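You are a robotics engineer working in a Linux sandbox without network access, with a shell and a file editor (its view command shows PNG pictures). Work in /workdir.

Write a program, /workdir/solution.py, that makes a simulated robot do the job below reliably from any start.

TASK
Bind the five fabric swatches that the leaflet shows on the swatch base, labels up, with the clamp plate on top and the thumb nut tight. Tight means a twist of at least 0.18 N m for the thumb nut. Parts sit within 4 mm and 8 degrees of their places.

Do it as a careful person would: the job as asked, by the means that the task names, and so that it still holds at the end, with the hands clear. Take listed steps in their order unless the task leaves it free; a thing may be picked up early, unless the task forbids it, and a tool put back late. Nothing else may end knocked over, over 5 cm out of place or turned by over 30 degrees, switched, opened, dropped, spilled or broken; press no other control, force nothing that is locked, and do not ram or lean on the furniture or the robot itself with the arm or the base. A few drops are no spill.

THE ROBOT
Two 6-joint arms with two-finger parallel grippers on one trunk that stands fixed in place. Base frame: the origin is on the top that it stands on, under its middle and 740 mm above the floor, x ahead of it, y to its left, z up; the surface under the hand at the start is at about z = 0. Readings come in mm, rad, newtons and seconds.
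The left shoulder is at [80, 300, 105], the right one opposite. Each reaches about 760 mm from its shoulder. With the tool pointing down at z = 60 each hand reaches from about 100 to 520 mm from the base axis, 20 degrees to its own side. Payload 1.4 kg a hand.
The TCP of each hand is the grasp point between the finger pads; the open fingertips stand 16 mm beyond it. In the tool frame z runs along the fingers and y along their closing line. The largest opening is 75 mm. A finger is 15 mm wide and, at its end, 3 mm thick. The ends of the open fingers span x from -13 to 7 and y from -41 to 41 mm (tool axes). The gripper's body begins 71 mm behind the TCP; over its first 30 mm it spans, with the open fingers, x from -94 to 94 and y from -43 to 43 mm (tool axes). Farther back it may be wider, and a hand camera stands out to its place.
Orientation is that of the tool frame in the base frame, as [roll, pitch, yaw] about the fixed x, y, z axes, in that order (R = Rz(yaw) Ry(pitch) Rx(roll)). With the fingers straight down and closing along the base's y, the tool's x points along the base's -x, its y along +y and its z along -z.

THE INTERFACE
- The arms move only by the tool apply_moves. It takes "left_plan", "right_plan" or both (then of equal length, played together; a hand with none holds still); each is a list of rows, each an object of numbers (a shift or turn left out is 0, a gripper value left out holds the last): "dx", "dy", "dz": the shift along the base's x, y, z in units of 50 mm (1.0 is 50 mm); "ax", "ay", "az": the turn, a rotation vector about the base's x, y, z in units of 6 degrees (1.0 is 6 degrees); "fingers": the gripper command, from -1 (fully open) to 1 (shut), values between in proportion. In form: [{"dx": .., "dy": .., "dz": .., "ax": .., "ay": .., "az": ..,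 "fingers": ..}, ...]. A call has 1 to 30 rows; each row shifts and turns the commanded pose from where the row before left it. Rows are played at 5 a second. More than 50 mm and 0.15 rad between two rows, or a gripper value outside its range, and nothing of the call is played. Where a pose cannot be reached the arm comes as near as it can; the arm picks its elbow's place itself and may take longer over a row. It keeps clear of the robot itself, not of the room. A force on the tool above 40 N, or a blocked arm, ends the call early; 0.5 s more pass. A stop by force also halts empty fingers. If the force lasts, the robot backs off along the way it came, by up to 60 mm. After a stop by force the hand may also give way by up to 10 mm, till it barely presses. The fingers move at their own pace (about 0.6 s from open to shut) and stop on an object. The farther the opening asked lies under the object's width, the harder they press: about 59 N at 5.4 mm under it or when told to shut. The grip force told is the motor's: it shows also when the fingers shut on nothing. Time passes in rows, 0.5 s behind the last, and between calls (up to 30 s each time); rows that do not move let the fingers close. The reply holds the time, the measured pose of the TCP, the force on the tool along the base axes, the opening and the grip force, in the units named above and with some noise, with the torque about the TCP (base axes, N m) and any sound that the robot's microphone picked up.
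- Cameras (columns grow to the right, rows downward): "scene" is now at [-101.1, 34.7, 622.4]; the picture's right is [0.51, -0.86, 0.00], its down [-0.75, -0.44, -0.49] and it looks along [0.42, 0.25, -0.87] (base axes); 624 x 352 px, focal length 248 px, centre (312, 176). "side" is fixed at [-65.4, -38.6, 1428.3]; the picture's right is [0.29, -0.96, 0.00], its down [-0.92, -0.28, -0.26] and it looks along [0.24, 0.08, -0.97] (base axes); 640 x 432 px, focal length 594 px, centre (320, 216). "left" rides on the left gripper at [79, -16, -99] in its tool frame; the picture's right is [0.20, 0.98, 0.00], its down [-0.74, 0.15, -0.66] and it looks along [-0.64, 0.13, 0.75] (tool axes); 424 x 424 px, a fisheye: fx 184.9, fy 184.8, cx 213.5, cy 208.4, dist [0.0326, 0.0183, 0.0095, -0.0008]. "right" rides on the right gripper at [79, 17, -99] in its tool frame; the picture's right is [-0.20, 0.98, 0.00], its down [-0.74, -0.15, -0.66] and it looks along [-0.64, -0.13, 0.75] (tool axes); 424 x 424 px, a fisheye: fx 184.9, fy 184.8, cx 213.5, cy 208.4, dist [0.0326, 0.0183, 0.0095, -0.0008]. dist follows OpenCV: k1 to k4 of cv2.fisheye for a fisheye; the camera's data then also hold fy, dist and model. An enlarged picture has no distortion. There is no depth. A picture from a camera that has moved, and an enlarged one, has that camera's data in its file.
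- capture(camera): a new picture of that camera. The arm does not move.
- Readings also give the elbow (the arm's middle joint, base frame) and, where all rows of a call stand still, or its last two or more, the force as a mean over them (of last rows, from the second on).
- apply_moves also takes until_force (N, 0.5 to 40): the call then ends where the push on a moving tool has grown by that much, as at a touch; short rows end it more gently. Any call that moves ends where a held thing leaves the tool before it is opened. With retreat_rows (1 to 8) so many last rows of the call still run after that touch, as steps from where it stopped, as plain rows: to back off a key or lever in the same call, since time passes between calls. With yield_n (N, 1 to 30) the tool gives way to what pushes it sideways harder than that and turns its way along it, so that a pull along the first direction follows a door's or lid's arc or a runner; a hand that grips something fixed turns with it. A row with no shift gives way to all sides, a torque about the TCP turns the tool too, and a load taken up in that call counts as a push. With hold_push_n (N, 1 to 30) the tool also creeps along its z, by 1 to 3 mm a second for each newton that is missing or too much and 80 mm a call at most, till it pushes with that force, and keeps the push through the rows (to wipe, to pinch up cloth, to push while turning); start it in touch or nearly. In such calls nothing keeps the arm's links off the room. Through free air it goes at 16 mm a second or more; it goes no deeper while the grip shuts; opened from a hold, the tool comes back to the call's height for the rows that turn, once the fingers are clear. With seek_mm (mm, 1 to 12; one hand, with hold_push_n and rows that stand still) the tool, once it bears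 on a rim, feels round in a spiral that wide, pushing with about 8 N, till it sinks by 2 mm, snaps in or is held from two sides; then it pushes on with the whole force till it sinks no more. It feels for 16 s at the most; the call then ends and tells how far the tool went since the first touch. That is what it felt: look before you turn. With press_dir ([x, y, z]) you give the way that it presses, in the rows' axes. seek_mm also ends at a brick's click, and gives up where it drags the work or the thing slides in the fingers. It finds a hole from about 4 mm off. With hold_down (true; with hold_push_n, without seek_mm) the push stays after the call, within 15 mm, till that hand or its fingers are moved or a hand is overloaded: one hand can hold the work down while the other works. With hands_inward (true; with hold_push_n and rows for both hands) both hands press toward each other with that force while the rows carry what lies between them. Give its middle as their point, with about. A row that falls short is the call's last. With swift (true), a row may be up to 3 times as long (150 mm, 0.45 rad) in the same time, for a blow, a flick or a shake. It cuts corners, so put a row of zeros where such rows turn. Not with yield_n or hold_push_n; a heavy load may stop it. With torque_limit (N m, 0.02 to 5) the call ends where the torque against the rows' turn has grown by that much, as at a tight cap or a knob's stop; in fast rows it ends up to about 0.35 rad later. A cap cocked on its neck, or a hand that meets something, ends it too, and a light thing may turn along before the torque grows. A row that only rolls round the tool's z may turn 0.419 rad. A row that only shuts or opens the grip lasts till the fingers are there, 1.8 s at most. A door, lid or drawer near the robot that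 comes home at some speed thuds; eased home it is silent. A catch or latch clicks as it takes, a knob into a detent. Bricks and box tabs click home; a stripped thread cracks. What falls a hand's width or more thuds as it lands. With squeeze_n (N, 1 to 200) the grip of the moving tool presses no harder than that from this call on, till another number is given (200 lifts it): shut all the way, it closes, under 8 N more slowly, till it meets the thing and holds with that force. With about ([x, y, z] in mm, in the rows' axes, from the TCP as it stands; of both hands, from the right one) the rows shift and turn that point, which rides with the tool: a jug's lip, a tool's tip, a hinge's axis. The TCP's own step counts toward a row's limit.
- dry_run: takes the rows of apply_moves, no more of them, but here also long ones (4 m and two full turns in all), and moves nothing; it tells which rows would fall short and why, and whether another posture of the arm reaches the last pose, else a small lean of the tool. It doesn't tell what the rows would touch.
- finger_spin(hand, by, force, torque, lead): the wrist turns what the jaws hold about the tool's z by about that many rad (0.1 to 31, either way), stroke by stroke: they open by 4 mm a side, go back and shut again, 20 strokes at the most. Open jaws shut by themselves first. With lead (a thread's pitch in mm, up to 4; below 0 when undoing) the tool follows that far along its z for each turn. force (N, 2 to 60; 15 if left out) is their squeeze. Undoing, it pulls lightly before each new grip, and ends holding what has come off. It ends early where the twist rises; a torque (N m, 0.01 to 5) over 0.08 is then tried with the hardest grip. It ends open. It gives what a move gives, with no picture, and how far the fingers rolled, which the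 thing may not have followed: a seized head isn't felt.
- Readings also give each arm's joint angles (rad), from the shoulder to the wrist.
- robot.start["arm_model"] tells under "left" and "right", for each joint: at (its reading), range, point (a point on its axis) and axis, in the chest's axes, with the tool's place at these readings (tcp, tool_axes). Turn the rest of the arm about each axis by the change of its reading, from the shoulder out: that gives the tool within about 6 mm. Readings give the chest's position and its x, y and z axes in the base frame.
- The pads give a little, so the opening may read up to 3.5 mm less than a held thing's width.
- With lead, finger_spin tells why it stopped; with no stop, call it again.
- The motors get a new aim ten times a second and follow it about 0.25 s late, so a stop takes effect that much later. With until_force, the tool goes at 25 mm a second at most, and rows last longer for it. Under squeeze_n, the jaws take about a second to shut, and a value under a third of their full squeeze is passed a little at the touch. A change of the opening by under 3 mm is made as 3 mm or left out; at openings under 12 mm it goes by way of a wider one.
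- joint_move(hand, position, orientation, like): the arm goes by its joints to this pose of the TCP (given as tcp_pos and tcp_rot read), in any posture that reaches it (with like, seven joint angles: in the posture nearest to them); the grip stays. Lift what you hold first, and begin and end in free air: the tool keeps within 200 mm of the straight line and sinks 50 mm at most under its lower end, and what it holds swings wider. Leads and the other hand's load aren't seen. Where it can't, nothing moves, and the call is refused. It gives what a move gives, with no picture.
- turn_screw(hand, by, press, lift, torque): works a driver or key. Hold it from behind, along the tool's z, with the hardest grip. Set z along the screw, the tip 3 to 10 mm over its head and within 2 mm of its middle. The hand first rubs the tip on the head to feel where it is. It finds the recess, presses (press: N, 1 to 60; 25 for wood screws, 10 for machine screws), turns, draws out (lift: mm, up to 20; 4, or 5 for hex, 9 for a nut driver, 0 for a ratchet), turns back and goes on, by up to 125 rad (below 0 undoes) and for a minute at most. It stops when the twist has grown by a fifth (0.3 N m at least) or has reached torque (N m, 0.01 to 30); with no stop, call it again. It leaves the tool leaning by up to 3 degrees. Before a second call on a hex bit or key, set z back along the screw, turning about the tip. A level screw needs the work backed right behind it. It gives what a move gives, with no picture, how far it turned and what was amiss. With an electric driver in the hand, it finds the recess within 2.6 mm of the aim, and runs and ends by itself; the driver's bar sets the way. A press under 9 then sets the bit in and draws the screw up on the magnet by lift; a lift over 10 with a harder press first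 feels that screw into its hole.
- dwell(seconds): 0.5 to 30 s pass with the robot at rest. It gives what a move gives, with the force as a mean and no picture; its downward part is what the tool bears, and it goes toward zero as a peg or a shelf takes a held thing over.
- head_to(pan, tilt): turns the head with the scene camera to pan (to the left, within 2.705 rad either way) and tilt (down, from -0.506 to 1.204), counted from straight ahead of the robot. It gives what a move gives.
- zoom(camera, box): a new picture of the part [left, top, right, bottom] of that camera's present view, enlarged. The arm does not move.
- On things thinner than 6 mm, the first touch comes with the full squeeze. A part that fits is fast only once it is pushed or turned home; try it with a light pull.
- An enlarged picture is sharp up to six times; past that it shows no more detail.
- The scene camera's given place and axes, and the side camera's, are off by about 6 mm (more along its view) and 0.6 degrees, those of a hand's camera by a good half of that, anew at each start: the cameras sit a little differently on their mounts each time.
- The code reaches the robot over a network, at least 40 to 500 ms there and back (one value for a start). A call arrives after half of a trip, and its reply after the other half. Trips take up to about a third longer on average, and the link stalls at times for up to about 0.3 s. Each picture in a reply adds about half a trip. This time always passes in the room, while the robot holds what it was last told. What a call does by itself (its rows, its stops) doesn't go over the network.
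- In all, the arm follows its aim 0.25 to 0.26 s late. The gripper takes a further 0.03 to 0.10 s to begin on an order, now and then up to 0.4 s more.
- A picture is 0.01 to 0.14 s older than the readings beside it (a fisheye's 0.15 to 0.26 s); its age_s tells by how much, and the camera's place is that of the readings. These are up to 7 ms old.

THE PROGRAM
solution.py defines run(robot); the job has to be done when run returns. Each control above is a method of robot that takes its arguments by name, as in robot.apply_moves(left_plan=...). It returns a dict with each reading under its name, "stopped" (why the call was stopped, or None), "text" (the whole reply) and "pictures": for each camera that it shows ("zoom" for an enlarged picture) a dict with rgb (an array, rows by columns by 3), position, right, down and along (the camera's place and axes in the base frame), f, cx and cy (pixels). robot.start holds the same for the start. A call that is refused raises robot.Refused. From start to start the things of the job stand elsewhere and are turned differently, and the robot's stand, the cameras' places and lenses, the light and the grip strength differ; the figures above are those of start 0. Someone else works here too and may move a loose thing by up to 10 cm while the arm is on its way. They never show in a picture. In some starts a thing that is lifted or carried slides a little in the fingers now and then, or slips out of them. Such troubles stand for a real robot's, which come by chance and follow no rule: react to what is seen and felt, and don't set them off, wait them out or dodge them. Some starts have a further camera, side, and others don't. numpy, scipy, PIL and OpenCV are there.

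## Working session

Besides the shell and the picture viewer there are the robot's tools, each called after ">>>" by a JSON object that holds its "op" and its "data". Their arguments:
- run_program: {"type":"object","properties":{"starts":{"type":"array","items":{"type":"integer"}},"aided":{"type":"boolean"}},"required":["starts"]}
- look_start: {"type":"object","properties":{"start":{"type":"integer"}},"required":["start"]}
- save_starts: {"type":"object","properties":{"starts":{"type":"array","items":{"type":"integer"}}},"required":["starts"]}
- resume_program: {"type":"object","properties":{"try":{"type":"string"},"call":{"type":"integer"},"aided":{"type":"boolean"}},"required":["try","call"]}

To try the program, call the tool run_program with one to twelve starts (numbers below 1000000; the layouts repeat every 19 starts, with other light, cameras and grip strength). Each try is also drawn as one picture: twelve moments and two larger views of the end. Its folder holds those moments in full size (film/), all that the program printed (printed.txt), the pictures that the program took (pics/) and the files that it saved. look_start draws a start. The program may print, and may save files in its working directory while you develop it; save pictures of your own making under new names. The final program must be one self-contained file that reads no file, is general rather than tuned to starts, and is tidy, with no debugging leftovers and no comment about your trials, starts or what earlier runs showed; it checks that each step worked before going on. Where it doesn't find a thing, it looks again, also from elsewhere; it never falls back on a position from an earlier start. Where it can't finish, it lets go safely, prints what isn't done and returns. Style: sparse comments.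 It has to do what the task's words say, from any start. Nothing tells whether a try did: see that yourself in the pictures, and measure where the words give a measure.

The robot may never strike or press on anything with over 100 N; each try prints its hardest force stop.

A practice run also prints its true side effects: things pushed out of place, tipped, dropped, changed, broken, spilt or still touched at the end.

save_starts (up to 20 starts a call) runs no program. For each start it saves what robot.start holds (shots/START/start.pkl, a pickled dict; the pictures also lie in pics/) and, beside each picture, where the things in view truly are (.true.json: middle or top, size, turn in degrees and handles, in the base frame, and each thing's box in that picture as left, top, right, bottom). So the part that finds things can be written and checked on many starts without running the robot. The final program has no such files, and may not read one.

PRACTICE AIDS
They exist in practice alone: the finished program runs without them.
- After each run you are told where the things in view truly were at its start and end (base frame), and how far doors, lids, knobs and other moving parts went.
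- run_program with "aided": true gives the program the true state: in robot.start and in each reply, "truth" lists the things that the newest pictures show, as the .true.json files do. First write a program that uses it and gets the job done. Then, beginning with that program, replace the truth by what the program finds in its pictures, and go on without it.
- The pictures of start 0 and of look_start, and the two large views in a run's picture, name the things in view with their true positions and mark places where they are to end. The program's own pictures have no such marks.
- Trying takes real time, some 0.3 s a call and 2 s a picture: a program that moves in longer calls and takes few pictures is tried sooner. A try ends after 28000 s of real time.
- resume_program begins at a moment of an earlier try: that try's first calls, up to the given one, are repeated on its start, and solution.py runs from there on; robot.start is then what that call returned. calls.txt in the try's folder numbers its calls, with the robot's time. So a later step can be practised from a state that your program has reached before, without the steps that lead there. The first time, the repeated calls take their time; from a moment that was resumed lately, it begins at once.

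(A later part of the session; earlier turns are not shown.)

```bash
cd /workdir; cat src/f_plan.py
```

```text
# ---------------------------------------------------------------- planning

HOVER = 55.0
LEAST_SLACK = 0.05
NUT_OPENING = 46.0
PARK = np.array([-1.4, 0, 1.68, 1.46, 1.57, 0])
SPOTS = np.array([flat(*spot) for spot in np.random.default_rng(2).uniform((60, -390, -math.pi), (480, 390, math.pi), (7000, 3))])


def grip(x, yaw, tilt, floor, lean=0):
    """The tool's pose in a thing's frame, with the pads about at x and the fingertips just over that height."""
    T = hand_pose((0, 0, 0), yaw, tilt * DEG) @ pose(R=rot((lean * DEG, 0, 0)))
    pads = apply(T, PADS)
    return shifted(T, (x - pads[0], -pads[1], floor - apply(T, TIPS)[:, 2].min()))


def grips(name, floor):
    """All ways to hold a part, what each costs, and which of them can set it on the posts."""
    if name == "nut":
        slants = [(tilt, 0) for tilt in (0, 18, -18, 33, -33)] + list(itertools.product((-14, -33), (12, -12)))
        ways = [(0, yaw, *slant) for yaw in np.arange(0, 360, 20) * DEG for slant in slants]
    else:
        end = THINGS[name].hi[0]
        places = [15] + ([-5, 35] if name == "plate" else [-5, *np.linspace(45, end - 20, int(end / 45))])
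        ways = [(x, yaw, tilt, 0) for x in places for yaw in (0, math.pi) for tilt in (0, 12, -12, 24, -24, 35, -35)]
    poses = np.array([grip(x, yaw, tilt, floor, lean) for x, yaw, tilt, lean in ways])
    x, _, tilt, lean = np.array(ways).T
    return poses, 0.004 * abs(tilt) + 0.05 * abs(lean), tilt == 0 if name == "nut" else (x == 15) & (abs(tilt) < 30)


def handles(count):
    """Ways to hold the base with that many parts on it: by both posts, or by the parts."""
    if count < 2:
        return [grip(15, s * math.pi / 2, tilt, BASE_TOP + 16) for tilt in (0, 12, -12, 24, -24, 35, -35, 45) for s in (1, -1)]
    floor = BASE_TOP + max(2, THICK * (count - 2.5))
    return [grip(15, yaw, tilt, floor) for tilt in (0, 12, -12, 24, -24, 35, -35, 45) for yaw in (0, math.pi)]


def aside(name, hand, G):
    """Where a part is held, in the base's frame, for the camera to see its holes and the posts together."""
    eye = (G @ LENS[hand])[:3, 3]
    if name == "nut":
        return (G[:3, :3] @ (0, 24 * SIDE[hand], 0)) * (1, 1, 0) + (0, 0, 97)
    return np.array([-10, -48 * np.sign(eye[1]), 97])


class Planner:
    """Finds grips, places and routes that the arms reach without touching anything else."""

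    def __init__(self, world, reaches):
        self.world, self.reaches, self.random = world, reaches, np.random.default_rng(1)
        self.barred = []

    @contextlib.contextmanager
    def trying(self, hand, T):
        """Bars a pose of the tool from later plans if the work there fails."""
        try:
            yield
        except Failed:
            self.barred.append((hand, T))
            raise

    def obstacles(self, ignore=()):
        world = self.world
        solids = FOOT_PLATES + PEDESTALS + MAST + [hull(apply(world.leaflet, LEAFLET)) - (0, 0, 0, 12)]
        return solids + [solid for name in world.known() if name not in ignore and world.holder[name] not in SIDE
                         for solid in world.solids(name)]

    def clearance(self, hand, q, width, solids, load=None):
        """For each set of joint angles, how far the arm and its load stay from the solids, from the table and from the robot."""
        shapes = self.world.arm_shapes(hand, q, width)
        if load is not None:
            shapes.append((THINGS[load[0]].shape, shapes[-1][1] @ load[1]))
        points = np.concatenate([apply(T, shape.skin) for shape, T in shapes[2:]], -2)
        gap = np.full(len(q), 50.0)
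        for solid in solids:
            near = distance(solid, points[:, ::12]).min(-1) < 130
            if near.any():
                gap[near] = np.minimum(gap[near], distance(solid, points[near]).min(-1))
        outer = np.concatenate([apply(T, shape.skin) for shape, T in shapes[4:]], -2)
        own = [distance(shape.solid, apply(np.linalg.inv(T), outer)).min(-1) for shape, T in shapes[:2]]
        return gap, points[..., 2].min(-1), np.min(own + [distance(solid, points).min(-1) - 12 for solid in MAST], 0)

    def quality(self, hand, poses):
        """How easily the arm takes all the poses along the first axis; below zero where it does not."""
        return np.minimum(slack(self.world.joints(hand, np.asarray(poses))).min(0), 0.3) - LEAST_SLACK

    def opening(self, hand, T, ignore, spare=5):
        """The opening with which the hand can come down to T, with that much room to spare by the robot's body; or None."""
        if any(hand == other and norm(T[:3, 3] - B[:3, 3]) < 12 and norm(rotvec(T @ inv(B))) < 0.15 for other, B in self.barred):
            return None
        stops = [(0, 0, z) for z in (HOVER, 25, 10, 0)] + [spare * np.array([x, y, -0.5]) for x, y in ((1, 0), (0, 1), (-1, 0), (0, -1))]
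        q, solids = self.world.joints(hand, np.array([shifted(T, stop) for stop in stops])), self.obstacles(ignore)
        if slack(q).min() > 0:
            for width, margin in ((OPEN, 4), (NUT_OPENING if "nut" in ignore else 50 if "base" in ignore and len(ignore) < 3 else 65, 2)):
                gap, height, own = np.min(self.clearance(hand, q[:4], width, solids), 1)
                if gap > margin and height > -1:
                    return width if own > 30 or own > -36 and self.reaches(hand, q) else None
        return None

    def route(self, hand, goal):
        """Joint angles to pass on the way to the goal."""
        world, start = self.world, self.world.q[hand]
        name, other = world.held(hand), next(h for h in SIDE if h != hand)
        load = (name, world.own(name)) if name else None
        solids = self.obstacles() + world.arm_solids(other, world.q[other], world.width[other])

        def room(q):
            gap, height, own = self.clearance(hand, q, world.width[hand], solids, load)
            return np.min([gap, height - 12, own], 0)

        def length(a, b):
            return norm((a - b) * (330, 300, 250, 150, 150, 70))

        ends = room(np.array([start, goal]))

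        def clear(a, b):
            q = np.linspace(a, b, int(length(a, b) / 16) + 2)
            wanted = np.minimum(ends[0] - 3 + length(q, start) / 6, ends[1] - 3 + length(q, goal) / 6)
            return bool((room(q) >= np.minimum(wanted, 16)).all())

        if clear(start, goal):
            return [start, goal]
        vias = start + self.random.uniform(-0.15, 1.15, (1500, 1)) * (goal - start)
        vias += self.random.normal(size=vias.shape) * self.random.uniform(0, 0.7, (1500, 1)) * (0.7, 0.6, 0.5, 0, 0, 1.2)
        vias[:, 3] = np.mean([q[1:4].sum() for q in (start, goal)]) - vias[:, 1] - vias[:, 2]
        vias[:, 3] = np.minimum(vias[:, 3], Q_MAX[3] - 0.06)
        vias = vias[(slack(vias) > 0.04) & (world.tool(hand, vias)[:, 2, 3] > 55)]
        order = np.argsort(length(vias, start) + length(vias, goal))
        vias = vias[order[np.unique((np.linspace(0, 1, 220) ** 2 * (len(order) - 1)).astype(int))]]
        heads, tails = [], []
        for via in vias[room(vias) > 16]:
            ahead, behind = clear(start, via), clear(via, goal)
            if ahead and behind:
                return [start, via, goal]
            pairs = [(via, tail) for tail in tails] if ahead else [(head, via) for head in heads] if behind else []
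            for a, b in sorted(pairs, key=lambda pair: length(*pair))[:2]:
                if clear(a, b):
                    return [start, a, b, goal]
            heads += [via] * ahead
            tails += [via] * behind
        raise Failed("there is no free way for the arm")

    def binding_quality(self, name, hand, G):
        """How easily a part held by the grip G is set on the posts, and how it is best turned for that."""
        base, best = self.world.pose("base"), (-1, None)
        for seat in seats(name):
            stops = [aside(name, hand, seat @ G), (0, 0, 104), (0, 0, level(name))]
            poses = [base @ shifted(seat @ G, stop) for stop in stops]
            best = max(best, (self.quality(hand, poses), seat, poses), key=lambda entry: entry[0])
        if best[0] > 0:
            q, solids = self.world.joints(hand, np.array(best[2])), self.obstacles(["base"] + self.world.stack())
            if np.min(self.clearance(hand, q, OPEN, solids, (name, inv(G)))) < 3:
                return -1, None
        return best[:2]

    def loose(self):
        return [name for name in ORDER + ["nut"] if self.world.holder.get(name, "lost") is None]

    def spots(self, name, shunned):
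        """Poses at which a part may be put down, what they cost, and for each other loose part whether it is in the way."""
        thing, others = THINGS[name], [other for other in self.loose() if other != name]
        poses = SPOTS @ pose(-thing.middle * (1, 1, 0))
        points = apply(poses, thing.footprint)
        inside = (abs(points[..., 1]).max(-1) < 440) & (points[..., 0].min(-1) > 0)
        poses, points = poses[inside], points[inside]

        def gap(solids):
            return np.min([distance(solid, points).min(-1) for solid in solids], 0)

        room = gap(self.obstacles([name] + others) + (shunned or []))
        poses, points, room = poses[room > 10], points[room > 10], room[room > 10]
        blocked = {}
        for other in others:
            near = gap(self.world.solids(other))
            blocked[other] = near < 10
            room = np.where(near < 10, room, np.minimum(room, near))
        count = sum(blocked.values(), np.zeros(len(poses)))
        costs = 1.6 * count if shunned is None else np.where(count, np.inf, 0)
        return poses, costs + 0.02 * np.maximum(35 - room, 0), blocked

    def carry(self, name, shunned=None):
        """The next carry on a part's way to the posts: part, hand, grip, and the spot to put it (None for the posts).

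        It may be a carry that gets another part out of the way. Given a list of shunned solids, the part is
        only put down, clear of them.
        """
        world, now = self.world, self.world.pose(name)
        held, direct = world.holder[name], shunned is None
        G, tilts, binding = grips(name, 3.5 if world.propped(name) else 1.0 if name == "nut" else 0.0)
        if held:
            G, tilts, binding = np.vstack([G, [inv(world.own(name))]]), np.r_[tilts, 0], np.r_[binding, False]
        hands, ways = np.repeat(list(SIDE), len(G)), np.vstack([G, G])

        def price(quality):
            return np.where(quality > 0, (2.5 * (0.25 - quality).T + np.tile(tilts, 2)).T, np.inf)

        spots, extra, blocked = self.spots(name, shunned)
        T = np.vstack([spots, [now]]) @ G[:, None]
        costs = price(np.vstack([self.quality(hand, [T, shifted(T, (0, 0, HOVER))]) for hand in SIDE]))
        costs, first = costs[:, :-1], costs[:, -1]
        if held:
            first = np.where((hands == held) & (np.arange(len(ways)) % len(G) == len(G) - 1), 0, np.inf)
        else:
            for spare in (6, 3, 0):
                widths = [cost < np.inf and self.opening(hand, now @ way, [name], spare) for cost, hand, way in zip(first, hands, ways)]
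                if any(widths):
                    break
            first = first + [0 if width == OPEN else 0.3 if width else np.inf for width in widths]
        final = price(np.array([self.binding_quality(name, hand, way)[0] if useful else -1
                                for hand, way, useful in zip(hands, ways, np.tile(binding, 2))]))
        away = 0.0006 * norm(spots[:, :3, 3] - now[:3, 3]) + extra
        for _ in range(400):
            togo = final
            for _ in range(3):
                onward = np.minimum((1 + costs + togo[:, None]).min(0, initial=np.inf), np.inf if direct and not held else 9)
                togo = np.minimum(final, (costs + onward + extra).min(1, initial=np.inf))
            relays = first[:, None] + costs + away + onward
            i = (first + final).argmin()
            if direct and first[i] + final[i] < relays.min(initial=np.inf):
                return name, hands[i], ways[i], None
            if relays.min(initial=np.inf) == np.inf:
                break
            i, j = np.unravel_index(relays.argmin(), relays.shape)
            blockers = [other for other in blocked if blocked[other][j]]
            pair = [i] + [(costs[:, j] + togo).argmin()] * int(onward[j] < 9)
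            bad = [k for k in pair if not self.opening(hands[k], spots[j] @ ways[k], [name] + blockers)]
            costs[bad, j] = np.inf
            if bad:
                extra[j] += 0.05
                away[j] += 0.05
            elif not blockers:
                return name, hands[i], ways[i], spots[j]
            elif not held:
                return self.carry(blockers[0], [placed(THINGS[name].solids[0], spots[j]) - (0, 0, 0, 12)])
            else:
                costs[:, j] = np.inf
        self.barred.clear()
        raise Failed(f"no hand can take the {name} part or find room for it")

    def arc(self, hand, G):
        """The widest run of turns about the threaded post, clockwise and through zero, that a tool at G can make."""
        world, yaws = self.world, np.arange(240, -241, -4) * DEG
        q = world.joints(hand, np.array([world.pose("base") @ flat(0, 0, yaw) @ G for yaw in yaws]))
        free = slack(q) > 0.04
        if free.any():
            free[free] = np.min(self.clearance(hand, q[free], NUT_OPENING, self.obstacles(["base"] + world.stack())), 0) > 6
        runs = [yaws[list(run)] for ok, run in itertools.groupby(range(len(yaws)), free.__getitem__) if ok]
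        return min(runs, key=lambda run: abs(run).min(), default=yaws[:0])

    def turner(self):
        """The hand that can turn the nut farthest in a stroke, its grip in the base's frame, and its arc."""
        base, options = self.world.pose("base"), []
        for hand in SIDE:
            x, y, _ = base[:3, 3] - shoulder(hand)
            G = grip(0, math.atan2(y, x) - heading(base), 0, self.world.own("nut")[2, 3] + 3.5)
            yaws = self.arc(hand, G)
            there = norm((self.world.tool(hand) - base @ G)[:3, 3]) < 40
            options.append((len(yaws) * (1 + 0.3 * there), hand, G, yaws))
        merit, *best = max(options, key=lambda option: option[0])
        if merit < 12:
            raise Failed("no hand has room to turn the nut")
        return best

    def workable(self, T, reach):
        """Whether a hand has room to turn the nut with the base at T."""
        post = apply(T, (0, 0, 100))
        near = any(230 < norm((post - shoulder(hand))[:2]) < reach for hand in SIDE)
        return near and distance(hull(apply(self.world.leaflet, LEAFLET)), post) > 100

    def shift(self):
        """The least shift of the base that makes it workable: hand, grip, goal, the parts in the way, the swept solid."""
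        world, thing = self.world, THINGS["base"]
        now, stack = world.pose("base"), world.stack()
        loose = self.loose()
        steps = itertools.product(np.arange(-240, 241, 12), np.arange(-240, 241, 12), np.arange(-36, 37, 9) * DEG)
        goals = [(math.hypot(x, y) + 130 * abs(turn), flat(now[0, 3] + x, now[1, 3] + y, heading(now) + turn)) for x, y, turn in steps]
        goals = sorted((goal for goal in goals if any(
            240 < norm(goal[1][:2, 3] - shoulder(hand)[:2]) < 376 for hand in SIDE)), key=lambda goal: goal[0])[:2500]
        options = []
        fixed = self.obstacles(["base"] + stack + loose)
        for cost, goal in goals:
            if options and cost > min(option[0] for option in options) + 40:
                break
            path = apply(np.array([between(now, goal, t) for t in np.linspace(0, 1, 9)]), thing.footprint)

            def gaps(solids):
                return np.min([distance(solid, path).min(-1) for solid in solids], 0)

            gap = gaps(fixed)
            if gap.min() < min(14, gap[0] - 1) or gap[-1] < 14 or abs(path[..., 1]).max() > max(450, abs(path[0, :, 1]).max()):
                continue
            blockers = []
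            for name in loose:
                gap = gaps(world.solids(name))
                if gap.min() < min(8, gap[0] - 1) or gap[-1] < min(24, gap[0] - 2):
                    blockers.append(name)
            if self.workable(goal, 380):
                options.append((cost + 90 * len(blockers), goal, blockers, path))
        for _, goal, blockers, path in sorted(options, key=lambda option: option[0]):
            for G, hand in itertools.product(handles(len(stack)), SIDE):
                ends = [T @ G for T in (now, goal)]
                if self.quality(hand, ends + [shifted(T, (0, 0, 62)) for T in ends]) > 0 and all(
                        self.opening(hand, T, ["base"] + stack) for T in ends):
                    swept = path.reshape(-1, 3)
                    return hand, G, goal, blockers, hull(np.vstack([swept - (0, 0, 10), swept + (0, 0, 20)])) - (0, 0, 0, 14)
        self.barred.clear()
        raise Failed("the base cannot be brought within reach")
```

```bash
cd /workdir; cat src/g_job.py
```

```text
# ---------------------------------------------------------------- the job

TWIST = 0.33
LOOKOUTS = [(0.0, 0.15, 0.0), (0.75, 0.2, 0.6), (-0.5, 0.0, -1.0), (-1.0, -0.15, 0.0), (1.2, 0.0, 0.0), (0.3, 0.35, -0.9),
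            (-0.3, 0.35, 0.9), (0.4, -0.3, 1.9), (-0.6, -0.3, -1.9)]
OFFSETS = np.array(list(itertools.product(*[np.arange(-4, 4.1, 0.25)] * 2, [0])))
CATCH = np.exp(-(norm(OFFSETS[:, None] - OFFSETS) / 1.2) ** 4)


class Job:
    def __init__(self, robot):
        self.world = World()
        self.body = Body(robot, self.world)
        self.planner = Planner(self.world, self.body.reaches)
        self.troubles = Failed, robot.Refused
        self.fallen = {}
        self.bias = {}
        self.drag = [0.1]
        self.searches = 0
        self.tight = False

    # ------------------------------------------------------------ looking

    def missing(self):
        return [name for name in ["base"] + ORDER + ["nut"] if name not in self.world.holder]

    def todo(self):
        return [name for name in ORDER + ["nut"] if name not in self.world.stack()]

    def lose(self, name):
        self.fallen[name] = self.world.pose(name)
        self.world.forget(name)

    def study(self, views):
        """Checks the known things against the views and looks for the others. Returns those that were seen."""
        world = self.world
        verdict = world.fit(views, THINGS)
        doubted = {name: world.pose(name) for name in verdict if not verdict[name] and world.holder[name] is None}
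        for name in doubted:
            world.forget(name)
        sought = [name for name in THINGS if name not in world.holder]
        if sought:
            TopView(world, views).find(self.fallen)
        seen = [name for name in verdict if verdict[name]] + [name for name in sought if name in world.holder]
        for name, T in doubted.items():
            if name not in seen:
                world.put(name, T)
        return seen

    def look(self, hand):
        seen = self.study([self.body.view(hand)])
        for name in self.todo()[:1]:
            if name in seen and self.world.propped(name) and "base" in self.world.holder:
                self.count_if_seated(name)
        return seen

    def count_if_seated(self, name):
        """Counts a part to the stack if it has come down on the posts by itself."""
        for seat in seats(name):
            off = inv(self.world.pose("base")) @ self.world.pose(name) @ seat
            z = np.clip(off[2, 3], level(name), POSTS[0][1] - 2) if name == "nut" else level(name)
            if norm(off[:3, 3] - (0, 0, z)) < 3.5 and norm(rotvec(off)) < (12 if name == "nut" else 5) * DEG:
                self.world.put(name, pose((0, 0, z)), "base")
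                self.fallen.pop(name, None)
                return

    def inspect(self, hand, names, points):
        """Measures things closely. Returns whether all of them are about where they were thought to be."""
        riders = [part for part in self.world.stack() if "base" in names and part not in names]
        verdict = self.world.fit([self.body.close_up(hand, points)], names + riders, names)
        return all(verdict.get(name) for name in names)

    def overview(self):
        """Looks over the table with the head's camera, in enlarged tiles."""
        world, body = self.world, self.body
        body.note(body.robot.head_to(pan=0.2 * math.sin(2 * self.searches), tilt=0.95))
        whole = body.view("scene")
        if world.leaflet is None:
            world.leaflet = find_leaflet(world, whole)
        pixels = whole.project(apply(inv(world.eye(whole)), corners((0, -650, 0), (680, 750, 0))))
        lo, hi = np.clip([pixels.min(0), pixels.max(0)], 0, whole.size)
        tile = (hi - lo) / (3, 2)
        starts = [lo + tile * k for k in itertools.product(range(3), range(2))]
        self.study([body.view("scene", [*np.maximum(a - 5, 0), *np.minimum(a + tile + 5, whole.size)]) for a in starts])

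    def prepare(self):
        """Finds the fingertips in the hands' pictures and swings both arms out of the head's view."""
        world, body = self.world, self.body
        for hand in SIDE:
            body.view(hand)
            tips = np.vstack([points for points, _, _ in jaw_edges()])
            any(world.fit([body.close_up(hand, apply(world.tool(hand), tips))], [hand]).get(hand) for _ in range(3))
        body.move({hand: body.swing(hand, [world.q[hand], np.r_[world.q[hand][0], PARK[1:]], PARK]) for hand in SIDE}, 3)

    def lookouts(self, hands):
        """Hands and joint angles to look from: first over the places where parts fell, then all over the table."""
        stands = []
        for name in set(self.fallen) & set(self.missing()):
            hand = min(hands, key=lambda hand: norm(self.fallen[name][:3, 3] - shoulder(hand)))
            x, y, _ = apply(self.fallen[name], THINGS[name].middle) - shoulder(hand)
            lean = np.clip((math.hypot(x, y) - 280) / 264, -0.3, 0.45)
            stands += [((-SIDE[hand] * math.atan2(y, x), lean, roll), hand) for roll in (0, 1.4, -1.4)]
        for (turn, lean, roll), hand in stands + list(itertools.product(LOOKOUTS, hands)):
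            turn += 0.2 * math.sin(2 * self.searches)
            yield hand, np.array([turn, lean, 1.68 - lean, 1.46, 1.57, roll])

    def search(self):
        """Looks from one place after another until the base and all parts have been found."""
        world = self.world
        free = [hand for hand in SIDE if not world.held(hand)]
        for hand in free:
            if self.fallen and abs(world.q[hand] - PARK).max() > 0.1:
                self.rise(hand, 150)
                self.look(hand)
                if not self.missing():
                    return
            self.go(hand, PARK)
        self.overview()
        for hand, q in self.lookouts(free) if world.leaflet is not None else []:
            if not self.missing():
                break
            try:
                self.go(hand, q)
            except Failed:
                continue
            self.look(hand)
        self.searches = self.searches + 1 if self.missing() or world.leaflet is None else 0
        if self.searches:
            raise Failed("not found: " + ", ".join(self.missing() or ["leaflet"]))

    # ------------------------------------------------------------ moving

    def go(self, hand, q):
        world = self.world
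        if abs(world.q[hand] - q).max() < 0.03:
            return
        for other in SIDE:
            if other != hand and q is not PARK and not world.held(other):
                self.go(other, PARK)
        self.body.follow(hand, self.planner.route(hand, q))

    def travel(self, hand, T):
        q = self.world.joints(hand, T)
        if slack(q) < 0:
            raise FellShort("a pose is out of reach")
        self.go(hand, q)

    def rise(self, hand, height):
        """Lifts the tool straight up to a height, or as far toward it as the arm can."""
        T = self.world.tool(hand)
        for up in np.arange(height - T[2, 3], 2, -5):
            if slack(self.world.joints(hand, shifted(T, (0, 0, up)))) > 0.01:
                self.body.trim = np.zeros(3)
                with contextlib.suppress(FellShort):
                    self.body.line(hand, shifted(T, (0, 0, up)), 10)
                return

    def holds(self, hand, name):
        return abs(self.world.width[hand] - (2 * THINGS[name].hi[1] - 1.2)) < 3.5

    def by_posts(self, points):
        """Whether any of the points is close to the posts, as seen from above."""
        return "base" in self.world.holder and norm((points - apply(self.world.pose("base"), (15, 0, 0)))[..., :2]).min() < 60

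    # ------------------------------------------------------------ taking and putting down

    def approach(self, name, hand, G, hover):
        """Brings the open hand round a thing, by the grip G, looking at it twice on the way."""
        world, body = self.world, self.body
        before, pads = world.pose(name), apply(G, PADS)
        spots = np.clip(pads + corners((-45, -45, -20), (45, 45, 0)), THINGS[name].lo, THINGS[name].hi)

        def check(seen):
            if world.holder[name]:
                raise Failed(f"the {name} part is on the stack already")
            if not seen:
                world.forget(name)
                raise Failed(f"the {name} part is not where it was")
            self.keep_turn(name, before)
            goal = world.pose(name) @ G
            if norm((goal - world.tool(hand))[:2, 3]) > 30 or norm(rotvec(goal @ inv(world.tool(hand)))) > 0.22:
                raise Failed(f"the {name} part has been moved")
            return goal

        body.fingers(hand, OPEN)
        self.travel(hand, shifted(before @ G, (0, 0, hover)))
        world.loosen(name)
        goal = check(name in self.look(hand) or self.inspect(hand, [name], apply(before, spots)))
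        width = self.planner.opening(hand, goal, [name] + world.stack() * (name == "base"), 0)
        if not width:
            raise Failed(f"there is no room round the {name} part")
        low = hover if name == "base" else 22
        body.line(hand, shifted(goal, (0, 0, low)))
        world.loosen(name, 0.7)
        goal = check(self.inspect(hand, [name], apply(world.pose(name), spots)) or name in self.look(hand))
        if norm((goal - world.tool(hand))[:2, 3]) > 12:
            raise Failed(f"the {name} part has been moved")
        if width < OPEN:
            body.fingers(hand, width)
        error = body.steer(hand, goal, [low - 4, *np.arange(low - 9, 8, -12), 8, 4, 0], PADS)
        if norm(error) > 2.5:
            error = body.steer(hand, goal, (18, 14, 11, 8, 4, 0), PADS)
        if norm(error) > 4.5:
            raise Failed(f"the hand does not get round the {name} part")

    def keep_turn(self, name, before):
        """Of the turns that leave a part as it is, takes the one nearest to an earlier pose."""
        T = self.world.pose(name)
        seat = min(seats(name), key=lambda seat: abs(wrap(heading(T @ seat) - heading(before))))
        if name == "nut":
            seat = flat(0, 0, heading(before) - heading(T))
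        self.world.relabel(name, seat)

    def take(self, name, hand, G):
        world, body = self.world, self.body
        self.approach(name, hand, G, HOVER)
        body.fingers(hand, 0, squeeze_n=200)
        if not self.holds(hand, name):
            raise Failed(f"the grip missed the {name} part")
        T, propped = world.pose(name), world.propped(name)
        off = inv(world.tool(hand)) @ T @ G
        world.put(name, twist(np.r_[off[:3, 3], rotvec(off)] * (1, 0, 1, 0, 1, 0)) @ inv(G), hand)
        self.fallen.pop(name, None)
        height = world.tool(hand)[2, 3] + HOVER - 5
        if propped and self.by_posts(apply(T, THINGS[name].footprint)):
            height = max(height, 122)
            if slope(T) < 15 * DEG:
                body.line(hand, flat(T[0, 3], T[1, 3], heading(T), T[2, 3] + 4) @ inv(world.own(name)), 3)
        self.rise(hand, height)
        if not self.holds(hand, name):
            raise Failed(f"the {name} part slipped out")

    def put_down(self, name, hand, spot):
        world, body = self.world, self.body
        self.travel(hand, shifted(spot @ inv(world.own(name)), (0, 0, HOVER - 10)))
        world.loosen(name)
        self.look(hand)
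        goal, points = spot @ inv(world.own(name)), apply(spot, THINGS[name].footprint)
        goal = shifted(goal, (0, 0, max(0, -apply(goal, TIPS)[:, 2].min())))
        width = self.planner.opening(hand, goal, [name], 0)
        if not width or min(distance(solid, points).min() for solid in self.planner.obstacles()) < 2:
            raise Failed("the place is no longer free")
        error = body.steer(hand, goal, (20, 12, 6, 2, -1), PADS)
        if error[2] < -7:
            raise Failed(f"the {name} part does not come down on the table")
        T = world.pose(name)
        body.fingers(hand, width)
        world.put(name, flat(T[0, 3], T[1, 3], heading(T)))
        self.rise(hand, goal[2, 3] + HOVER)

    def shift_base(self):
        """Slides the base to where a hand can work over its posts, after clearing its way."""
        world, body = self.world, self.body
        hand, G, goal, blockers, swept = self.planner.shift()
        if blockers:
            return self.carry(blockers[0], [swept])
        with self.planner.trying(hand, world.pose("base") @ G):
            self.approach("base", hand, G, 62)
            if abs(body.fingers(hand, 0, squeeze_n=200) - (55 if len(world.stack()) > 1 else 36)) > 4:
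                raise Failed("the grip missed the base")
        start = world.pose("base")
        held, trim = inv(start) @ world.tool(hand), body.trim
        n = math.ceil(max(norm((goal - start)[:3, 3]) / 6, abs(wrap(heading(goal) - heading(start))) / 0.03, 1))
        try:
            body.move({hand: [shifted(body.as_read(hand, between(start, goal, k / n) @ G), body.trim) for k in range(1, n + 1)]})
            for _ in range(2):
                lag = (goal @ held - world.tool(hand))[:3, 3] * (1, 1, 0)
                if norm(lag) > 4:
                    body.trim = body.trim + lag * min(1, 12 / norm(lag))
                    body.line(hand, goal @ G, 4)
        finally:
            T = world.tool(hand) @ inv(held)
            world.put("base", flat(T[0, 3], T[1, 3], heading(T)))
        body.trim = trim
        body.line(hand, world.pose("base") @ G, 4, 1)
        body.fingers(hand, OPEN)
        self.rise(hand, G[2, 3] + 62)
        self.look(hand)

    # ------------------------------------------------------------ binding

    def over(self, name, offset, yaw=0.0):
        """The tool's pose that puts a held part at an offset in the base's frame."""
        return self.world.pose("base") @ flat(offset[0], offset[1], yaw, offset[2]) @ inv(self.world.own(name))

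    def offset(self, name):
        return (inv(self.world.pose("base")) @ self.world.pose(name))[:3, 3]

    def post_points(self):
        top = BASE_TOP + THICK * len(self.world.stack())
        return apply(self.world.pose("base"), corners((-25, -34, top - 10), (45, 34, POSTS[0][1])))

    def sight(self, name, hand):
        """Holds the part beside the posts and measures both in one picture."""
        world = self.world
        for attempt in range(5):
            quality, seat = self.planner.binding_quality(name, hand, inv(world.own(name)))
            if quality < -0.03:
                break
            world.relabel(name, inv(seat))
            beside = aside(name, hand, inv(world.own(name))) + (6 * attempt, 0, 0)
            way = world.pose("base")[:3, 3] - shoulder(hand)
            self.travel(hand, shifted(self.over(name, beside), (-0.02 * way[1], 0.02 * way[0], 6)))
            before = world.pose("base")
            world.loosen("base", 0.5 + attempt / 2)
            world.loosen(name, 1 + attempt)
            if "base" not in self.look(hand) and attempt > 0:
                self.rise(hand, 200)
                if "base" not in self.look(hand):
                    world.forget("base")
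                    self.search()
                continue
            if norm((world.pose("base") - before)[:3, 3]) > 15 or abs(wrap(heading(world.pose("base")) - heading(before))) > 0.15:
                continue
            self.body.line(hand, self.over(name, beside), rest=3)
            world.loosen("base", 0.25)
            world.loosen(name, 0.5)
            holes = apply(world.pose(name), np.clip(corners((-20, -28, 0), (45, 28, 14)), THINGS[name].lo, THINGS[name].hi))
            if self.inspect(hand, ["base", name], np.vstack([self.post_points(), holes])):
                return
        raise Failed(f"the {name} part cannot be lined up with the posts")

    def press(self, name, hand, offset, yaw):
        """Presses the part lightly on a post whose top is at the offset. Returns how far it sinks below that top."""
        for depth in (5, 7.5, 10):
            self.body.line(hand, self.over(name, offset - (0, 0, depth), yaw), 2, 1)
            sunk = offset[2] - self.offset(name)[2]
            if sunk > 5 or depth - sunk > 3.6:
                break
        return sunk

    def peck(self, name, hand, post, offset, yaw=0.0):
        """Tries the part on a post at an offset. Returns where it came down and how far it sank."""
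        body, offset = self.body, offset + (0, 0, POSTS[post][1])
        hole, goal = self.world.own(name)[:3, 3], self.over(name, offset, yaw)
        heights = (7, 5.5, 4, 2.5) if post else (12, 9, 6.5, 4.5, 3)
        for attempt in range(4):
            error = body.steer(hand, goal, heights[-4:] if attempt else heights, hole)
            if norm(error[:2]) < 0.55 + 0.2 * attempt:
                break
            body.trim += 0.7 * error * (1, 1, 0)
        before = self.offset(name)
        sunk = self.press(name, hand, offset, yaw)
        return (before + self.offset(name)) * (0.5, 0.5, 0), sunk

    def thread(self, name, hand, tries):
        """Feels for the threaded post with the part's hole, at the likeliest place first. Returns whether it went on."""
        self.body.line(hand, self.over(name, (0, 0, 101)))
        way = hand, self.world.own(name)[0, 0] > 0
        bias = self.bias.get(way, np.zeros(3)) * (name != "nut")
        odds, needed = np.exp(-norm(OFFSETS - bias) / 0.8), 4.5
        if name == "nut":
            needed = self.peck(name, hand, 0, np.array([0, 4.0, 0]))[1] + 1.3
        for _ in range(tries):
            place, sunk = self.peck(name, hand, 0, OFFSETS[(CATCH @ odds).argmax()])
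            if sunk > needed:
                self.bias[way] = (bias + self.offset(name)) * (0.5, 0.5, 0)
                return True
            if name == "nut":
                needed = min(needed, sunk + 1.3)
            odds *= 1 - 0.95 * np.exp(-(norm(OFFSETS - place) / 1.3) ** 4)
        return False

    def centre(self, name, hand, side):
        """Leans the part's hole on the threaded post from four sides. Returns the offset in the middle."""
        middle = self.offset(name) * (1, 1, 0)
        for axis, way in enumerate(np.eye(3)[:2]):
            ends = []
            for push in (4.5 * side, -4.5 * side):
                self.body.line(hand, self.over(name, middle + push * way + (0, 0, POSTS[1][1] + 4)), 2, 1)
                ends.append(self.offset(name)[axis])
            middle[axis] = np.mean(ends)
        return middle

    def thread_second(self, name, hand):
        """Feels for the second post by turning a part that is on the threaded post. Returns whether it went on."""
        entry = self.offset(name) * (1, 1, 0)
        if self.press(name, hand, entry + (0, 0, POSTS[1][1]), 0) > 4:
            return True
        for side, share in ((1, 0.25), (-1, 0.25), (1, 0.7), (-1, 0)):
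            self.body.line(hand, self.over(name, self.offset(name) * (1, 1, 0) + (0, 0, POSTS[1][1] + 5)), 3, 0)
            middle = self.centre(name, hand, side)
            middle[0] += share * (entry[0] - middle[0])
            if any(self.peck(name, hand, 1, middle, side * turn * DEG)[1] > 4 for turn in (0.8, 2, 3.2, 4.4)):
                return True
        return False

    def lower(self, name, hand):
        """Leads a part that is on both posts down to the stack and leaves it there."""
        world, body, offset = self.world, self.body, self.offset(name) * (1, 1, 0)
        for depth in (1, 4, 7):
            body.line(hand, self.over(name, offset + (0, 0, level(name) - depth)), 4)
            if self.offset(name)[2] < level(name) + 0.5 * depth:
                break
        else:
            raise Failed(f"the {name} part sticks on the posts")
        body.fingers(hand, OPEN)
        world.put(name, pose((0, 0, level(name))), "base")
        self.rise(hand, 120)
        world.loosen("base", 0.5)
        if not self.inspect(hand, ["base", name], self.post_points()) and name not in self.look(hand):
            self.lose(name)
            raise Failed(f"the {name} part is not seen on the stack")

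    def bind(self, name, hand):
        for tries in (4, 7, 10):
            self.sight(name, hand)
            if self.thread(name, hand, tries):
                if name == "nut":
                    return self.start_nut(hand)
                if self.thread_second(name, hand):
                    return self.lower(name, hand)
            self.rise(hand, self.over(name, (0, 0, 101))[2, 3])
        raise Failed(f"the {name} part does not go onto the posts")

    def in_reach(self):
        return self.planner.workable(self.world.pose("base"), 405 if self.world.stack() else 387)

    def carry(self, name, shunned=None):
        if name != self.todo()[0] or not self.in_reach():
            shunned = shunned or []
        name, hand, G, spot = self.planner.carry(name, shunned)
        if not self.world.held(hand):
            with self.planner.trying(hand, self.world.pose(name) @ G):
                self.take(name, hand, G)
        if spot is None:
            return self.bind(name, hand)
        with self.planner.trying(hand, spot @ G):
            self.put_down(name, hand, spot)

    # ------------------------------------------------------------ the nut

    def turn(self, hand, G, start, end, step=0.12, **options):
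        """Swings a tool that is at G in the base's frame about the threaded post. Returns the turn that it has got to."""
        body, base = self.body, self.world.pose("base")
        yaws = np.linspace(start, end, math.ceil(abs(end - start) / step) + 1)[1:].tolist() or [end]
        path = [shifted(body.as_read(hand, base @ flat(0, 0, yaw) @ G), body.trim) for yaw in yaws]
        stopped = body.play({hand: body.straight(hand, path[0], 10) + path[1:]}, **options)
        if stopped and "torque" not in stopped:
            raise Failed(stopped)
        return self.turned(hand, G, (start + end) / 2) if stopped else end

    def turned(self, hand, G, near=0.0):
        return near + wrap(heading(inv(self.world.pose("base")) @ self.world.tool(hand) @ inv(G)) - near)

    def start_nut(self, hand):
        """Turns the nut, which has just sunk onto the post, back a little and then into its thread."""
        world = self.world
        G = pose(self.offset("nut") - (0, 0, 2)) @ inv(world.own("nut"))
        world.put("nut", pose((0, 0, POSTS[0][1] - 3)), "base")
        yaws = self.planner.arc(hand, G)
        if len(yaws):
            self.turn(hand, G, 0, yaws[0])
            self.turn(hand, G, yaws[0], yaws[-1], torque_limit=0.25)
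        self.body.fingers(hand, NUT_OPENING)

    def see_nut(self, hand):
        """Measures where the post is and how far down the nut has come."""
        world = self.world
        for share in (0.4, 1.0):
            world.loosen("base", share)
            if self.inspect(hand, ["base", "nut"], self.post_points()):
                return
            self.rise(hand, 135)
            self.look(hand)
        if "base" in self.look(hand):
            self.lose("nut")
        else:
            world.forget("base")
        raise Failed("the nut is not seen on the post")

    def screw(self):
        """Turns the nut on by one stroke, and tightens it once it bears on the plate."""
        world, body = self.world, self.body
        hand, G, yaws = self.planner.turner()
        first, last = yaws[0], yaws[-1]
        if norm((world.tool(hand) - world.pose("base") @ G)[:3, 3]) < 10:
            self.turn(hand, G, self.turned(hand, G), first)
        else:
            body.fingers(hand, NUT_OPENING)
            self.travel(hand, world.pose("base") @ flat(0, 0, first, 30) @ G)
        self.see_nut(hand)
        goal = world.pose("base") @ flat(0, 0, first) @ G
        gap = (world.tool(hand) - goal)[:3, 3]
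        if norm(gap[:2]) > 15:
            raise Failed("the base has been moved")
        body.steer(hand, goal, (24, 18, 12, 7, 3, 0) if gap[2] > 10 else (2, 1, 0), PADS)
        body.fingers(hand, 0, squeeze_n=200)
        if not self.holds(hand, "nut"):
            raise Failed("the grip missed the nut")
        height, yaw = world.own("nut")[2, 3], first
        G = shifted(G, (0, 0, -2 if height > POSTS[0][1] - 4 else -0.5))
        if height > level("nut") + 0.3:
            yaw = self.turn(hand, G, first, last, 0.08, torque_limit=0.15)
        if yaw == last:
            self.drag.append(body.reply[hand + "_torque"][2])
        firm = yaw > last and self.tighten(hand, G, yaw, last)
        if firm and height > level("nut") + 3.8:
            self.turn(hand, G, self.turned(hand, G), first)
            raise Failed("the nut jams before it is down")
        body.fingers(hand, NUT_OPENING)
        world.put("nut", pose((0, 0, max(level("nut"), height - PITCH * (first - last) / (2 * math.pi)))), "base")
        if firm:
            self.rise(hand, 135)
            self.see_nut(hand)
            self.tight = True

    def tighten(self, hand, G, yaw, last):
        """Turns on in small steps and feels the twist, less the wrist's own friction. Returns whether it is enough."""
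        twist_felt, bearing = 0, 0
        while yaw > last:
            step = (4 if twist_felt > 0.1 else 10) * DEG
            yaw = self.turn(hand, G, yaw, max(yaw - step, last), 0.05)
            twist_felt = max(twist_felt, self.body.reply[hand + "_torque"][2] - np.median(self.drag))
            bearing += step * (twist_felt > 0.18)
            if twist_felt > (TWIST if bearing < 70 * DEG else 0.75 * TWIST):
                return True
        return False

    # ------------------------------------------------------------ the whole

    def step(self):
        world = self.world
        held = [name for name in map(world.held, SIDE) if name]
        propped = [name for name in self.planner.loose() if world.propped(name)]
        if held and "base" in world.holder:
            self.carry(held[0])
        elif self.missing() or world.leaflet is None:
            self.search()
        elif propped:
            self.carry(propped[0])
        elif not self.in_reach():
            self.shift_base()
        elif self.todo():
            self.carry(self.todo()[0])
        else:
            self.screw()

    def recover(self):
        """After a failed step: notes what was lost, lets go of what is not carried, and lifts the hands clear."""
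        world, body = self.world, self.body
        body.wait(0.6)
        for hand in SIDE:
            name, T = world.held(hand), world.tool(hand)
            if name and not self.holds(hand, name):
                self.lose(name)
            near = self.by_posts(apply(world.pose(name), THINGS[name].footprint) if world.held(hand) else T[:3, 3])
            if not world.held(hand) and world.width[hand] < 62:
                body.fingers(hand, 66)
            self.rise(hand, 122 if near else 75)

    def work(self):
        failures = 0
        self.prepare()
        for _ in range(120):
            if self.tight or failures > 30 or self.searches > 2:
                break
            try:
                self.step()
            except self.troubles as trouble:
                print(f"Trying again: {trouble}.")
                failures += 1
                with contextlib.suppress(*self.troubles):
                    self.recover()
        for hand in SIDE:
            self.retire(hand)
        left = [f"the {name} part is not on the posts" for name in self.todo()] + ["the nut is not tight"] * (not self.tight)
        print("Not done: " + "; ".join(left) + "." if left else "Done: the swatches are bound and the nut is tight.")

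    def retire(self, hand):
        """Puts down what the hand still holds and takes it away."""
        for _ in range(4):
            with contextlib.suppress(*self.troubles):
                self.recover()
                if self.world.held(hand):
                    self.carry(self.world.held(hand), [])
                return self.go(hand, PARK)


def run(robot):
    Job(robot).work()
```

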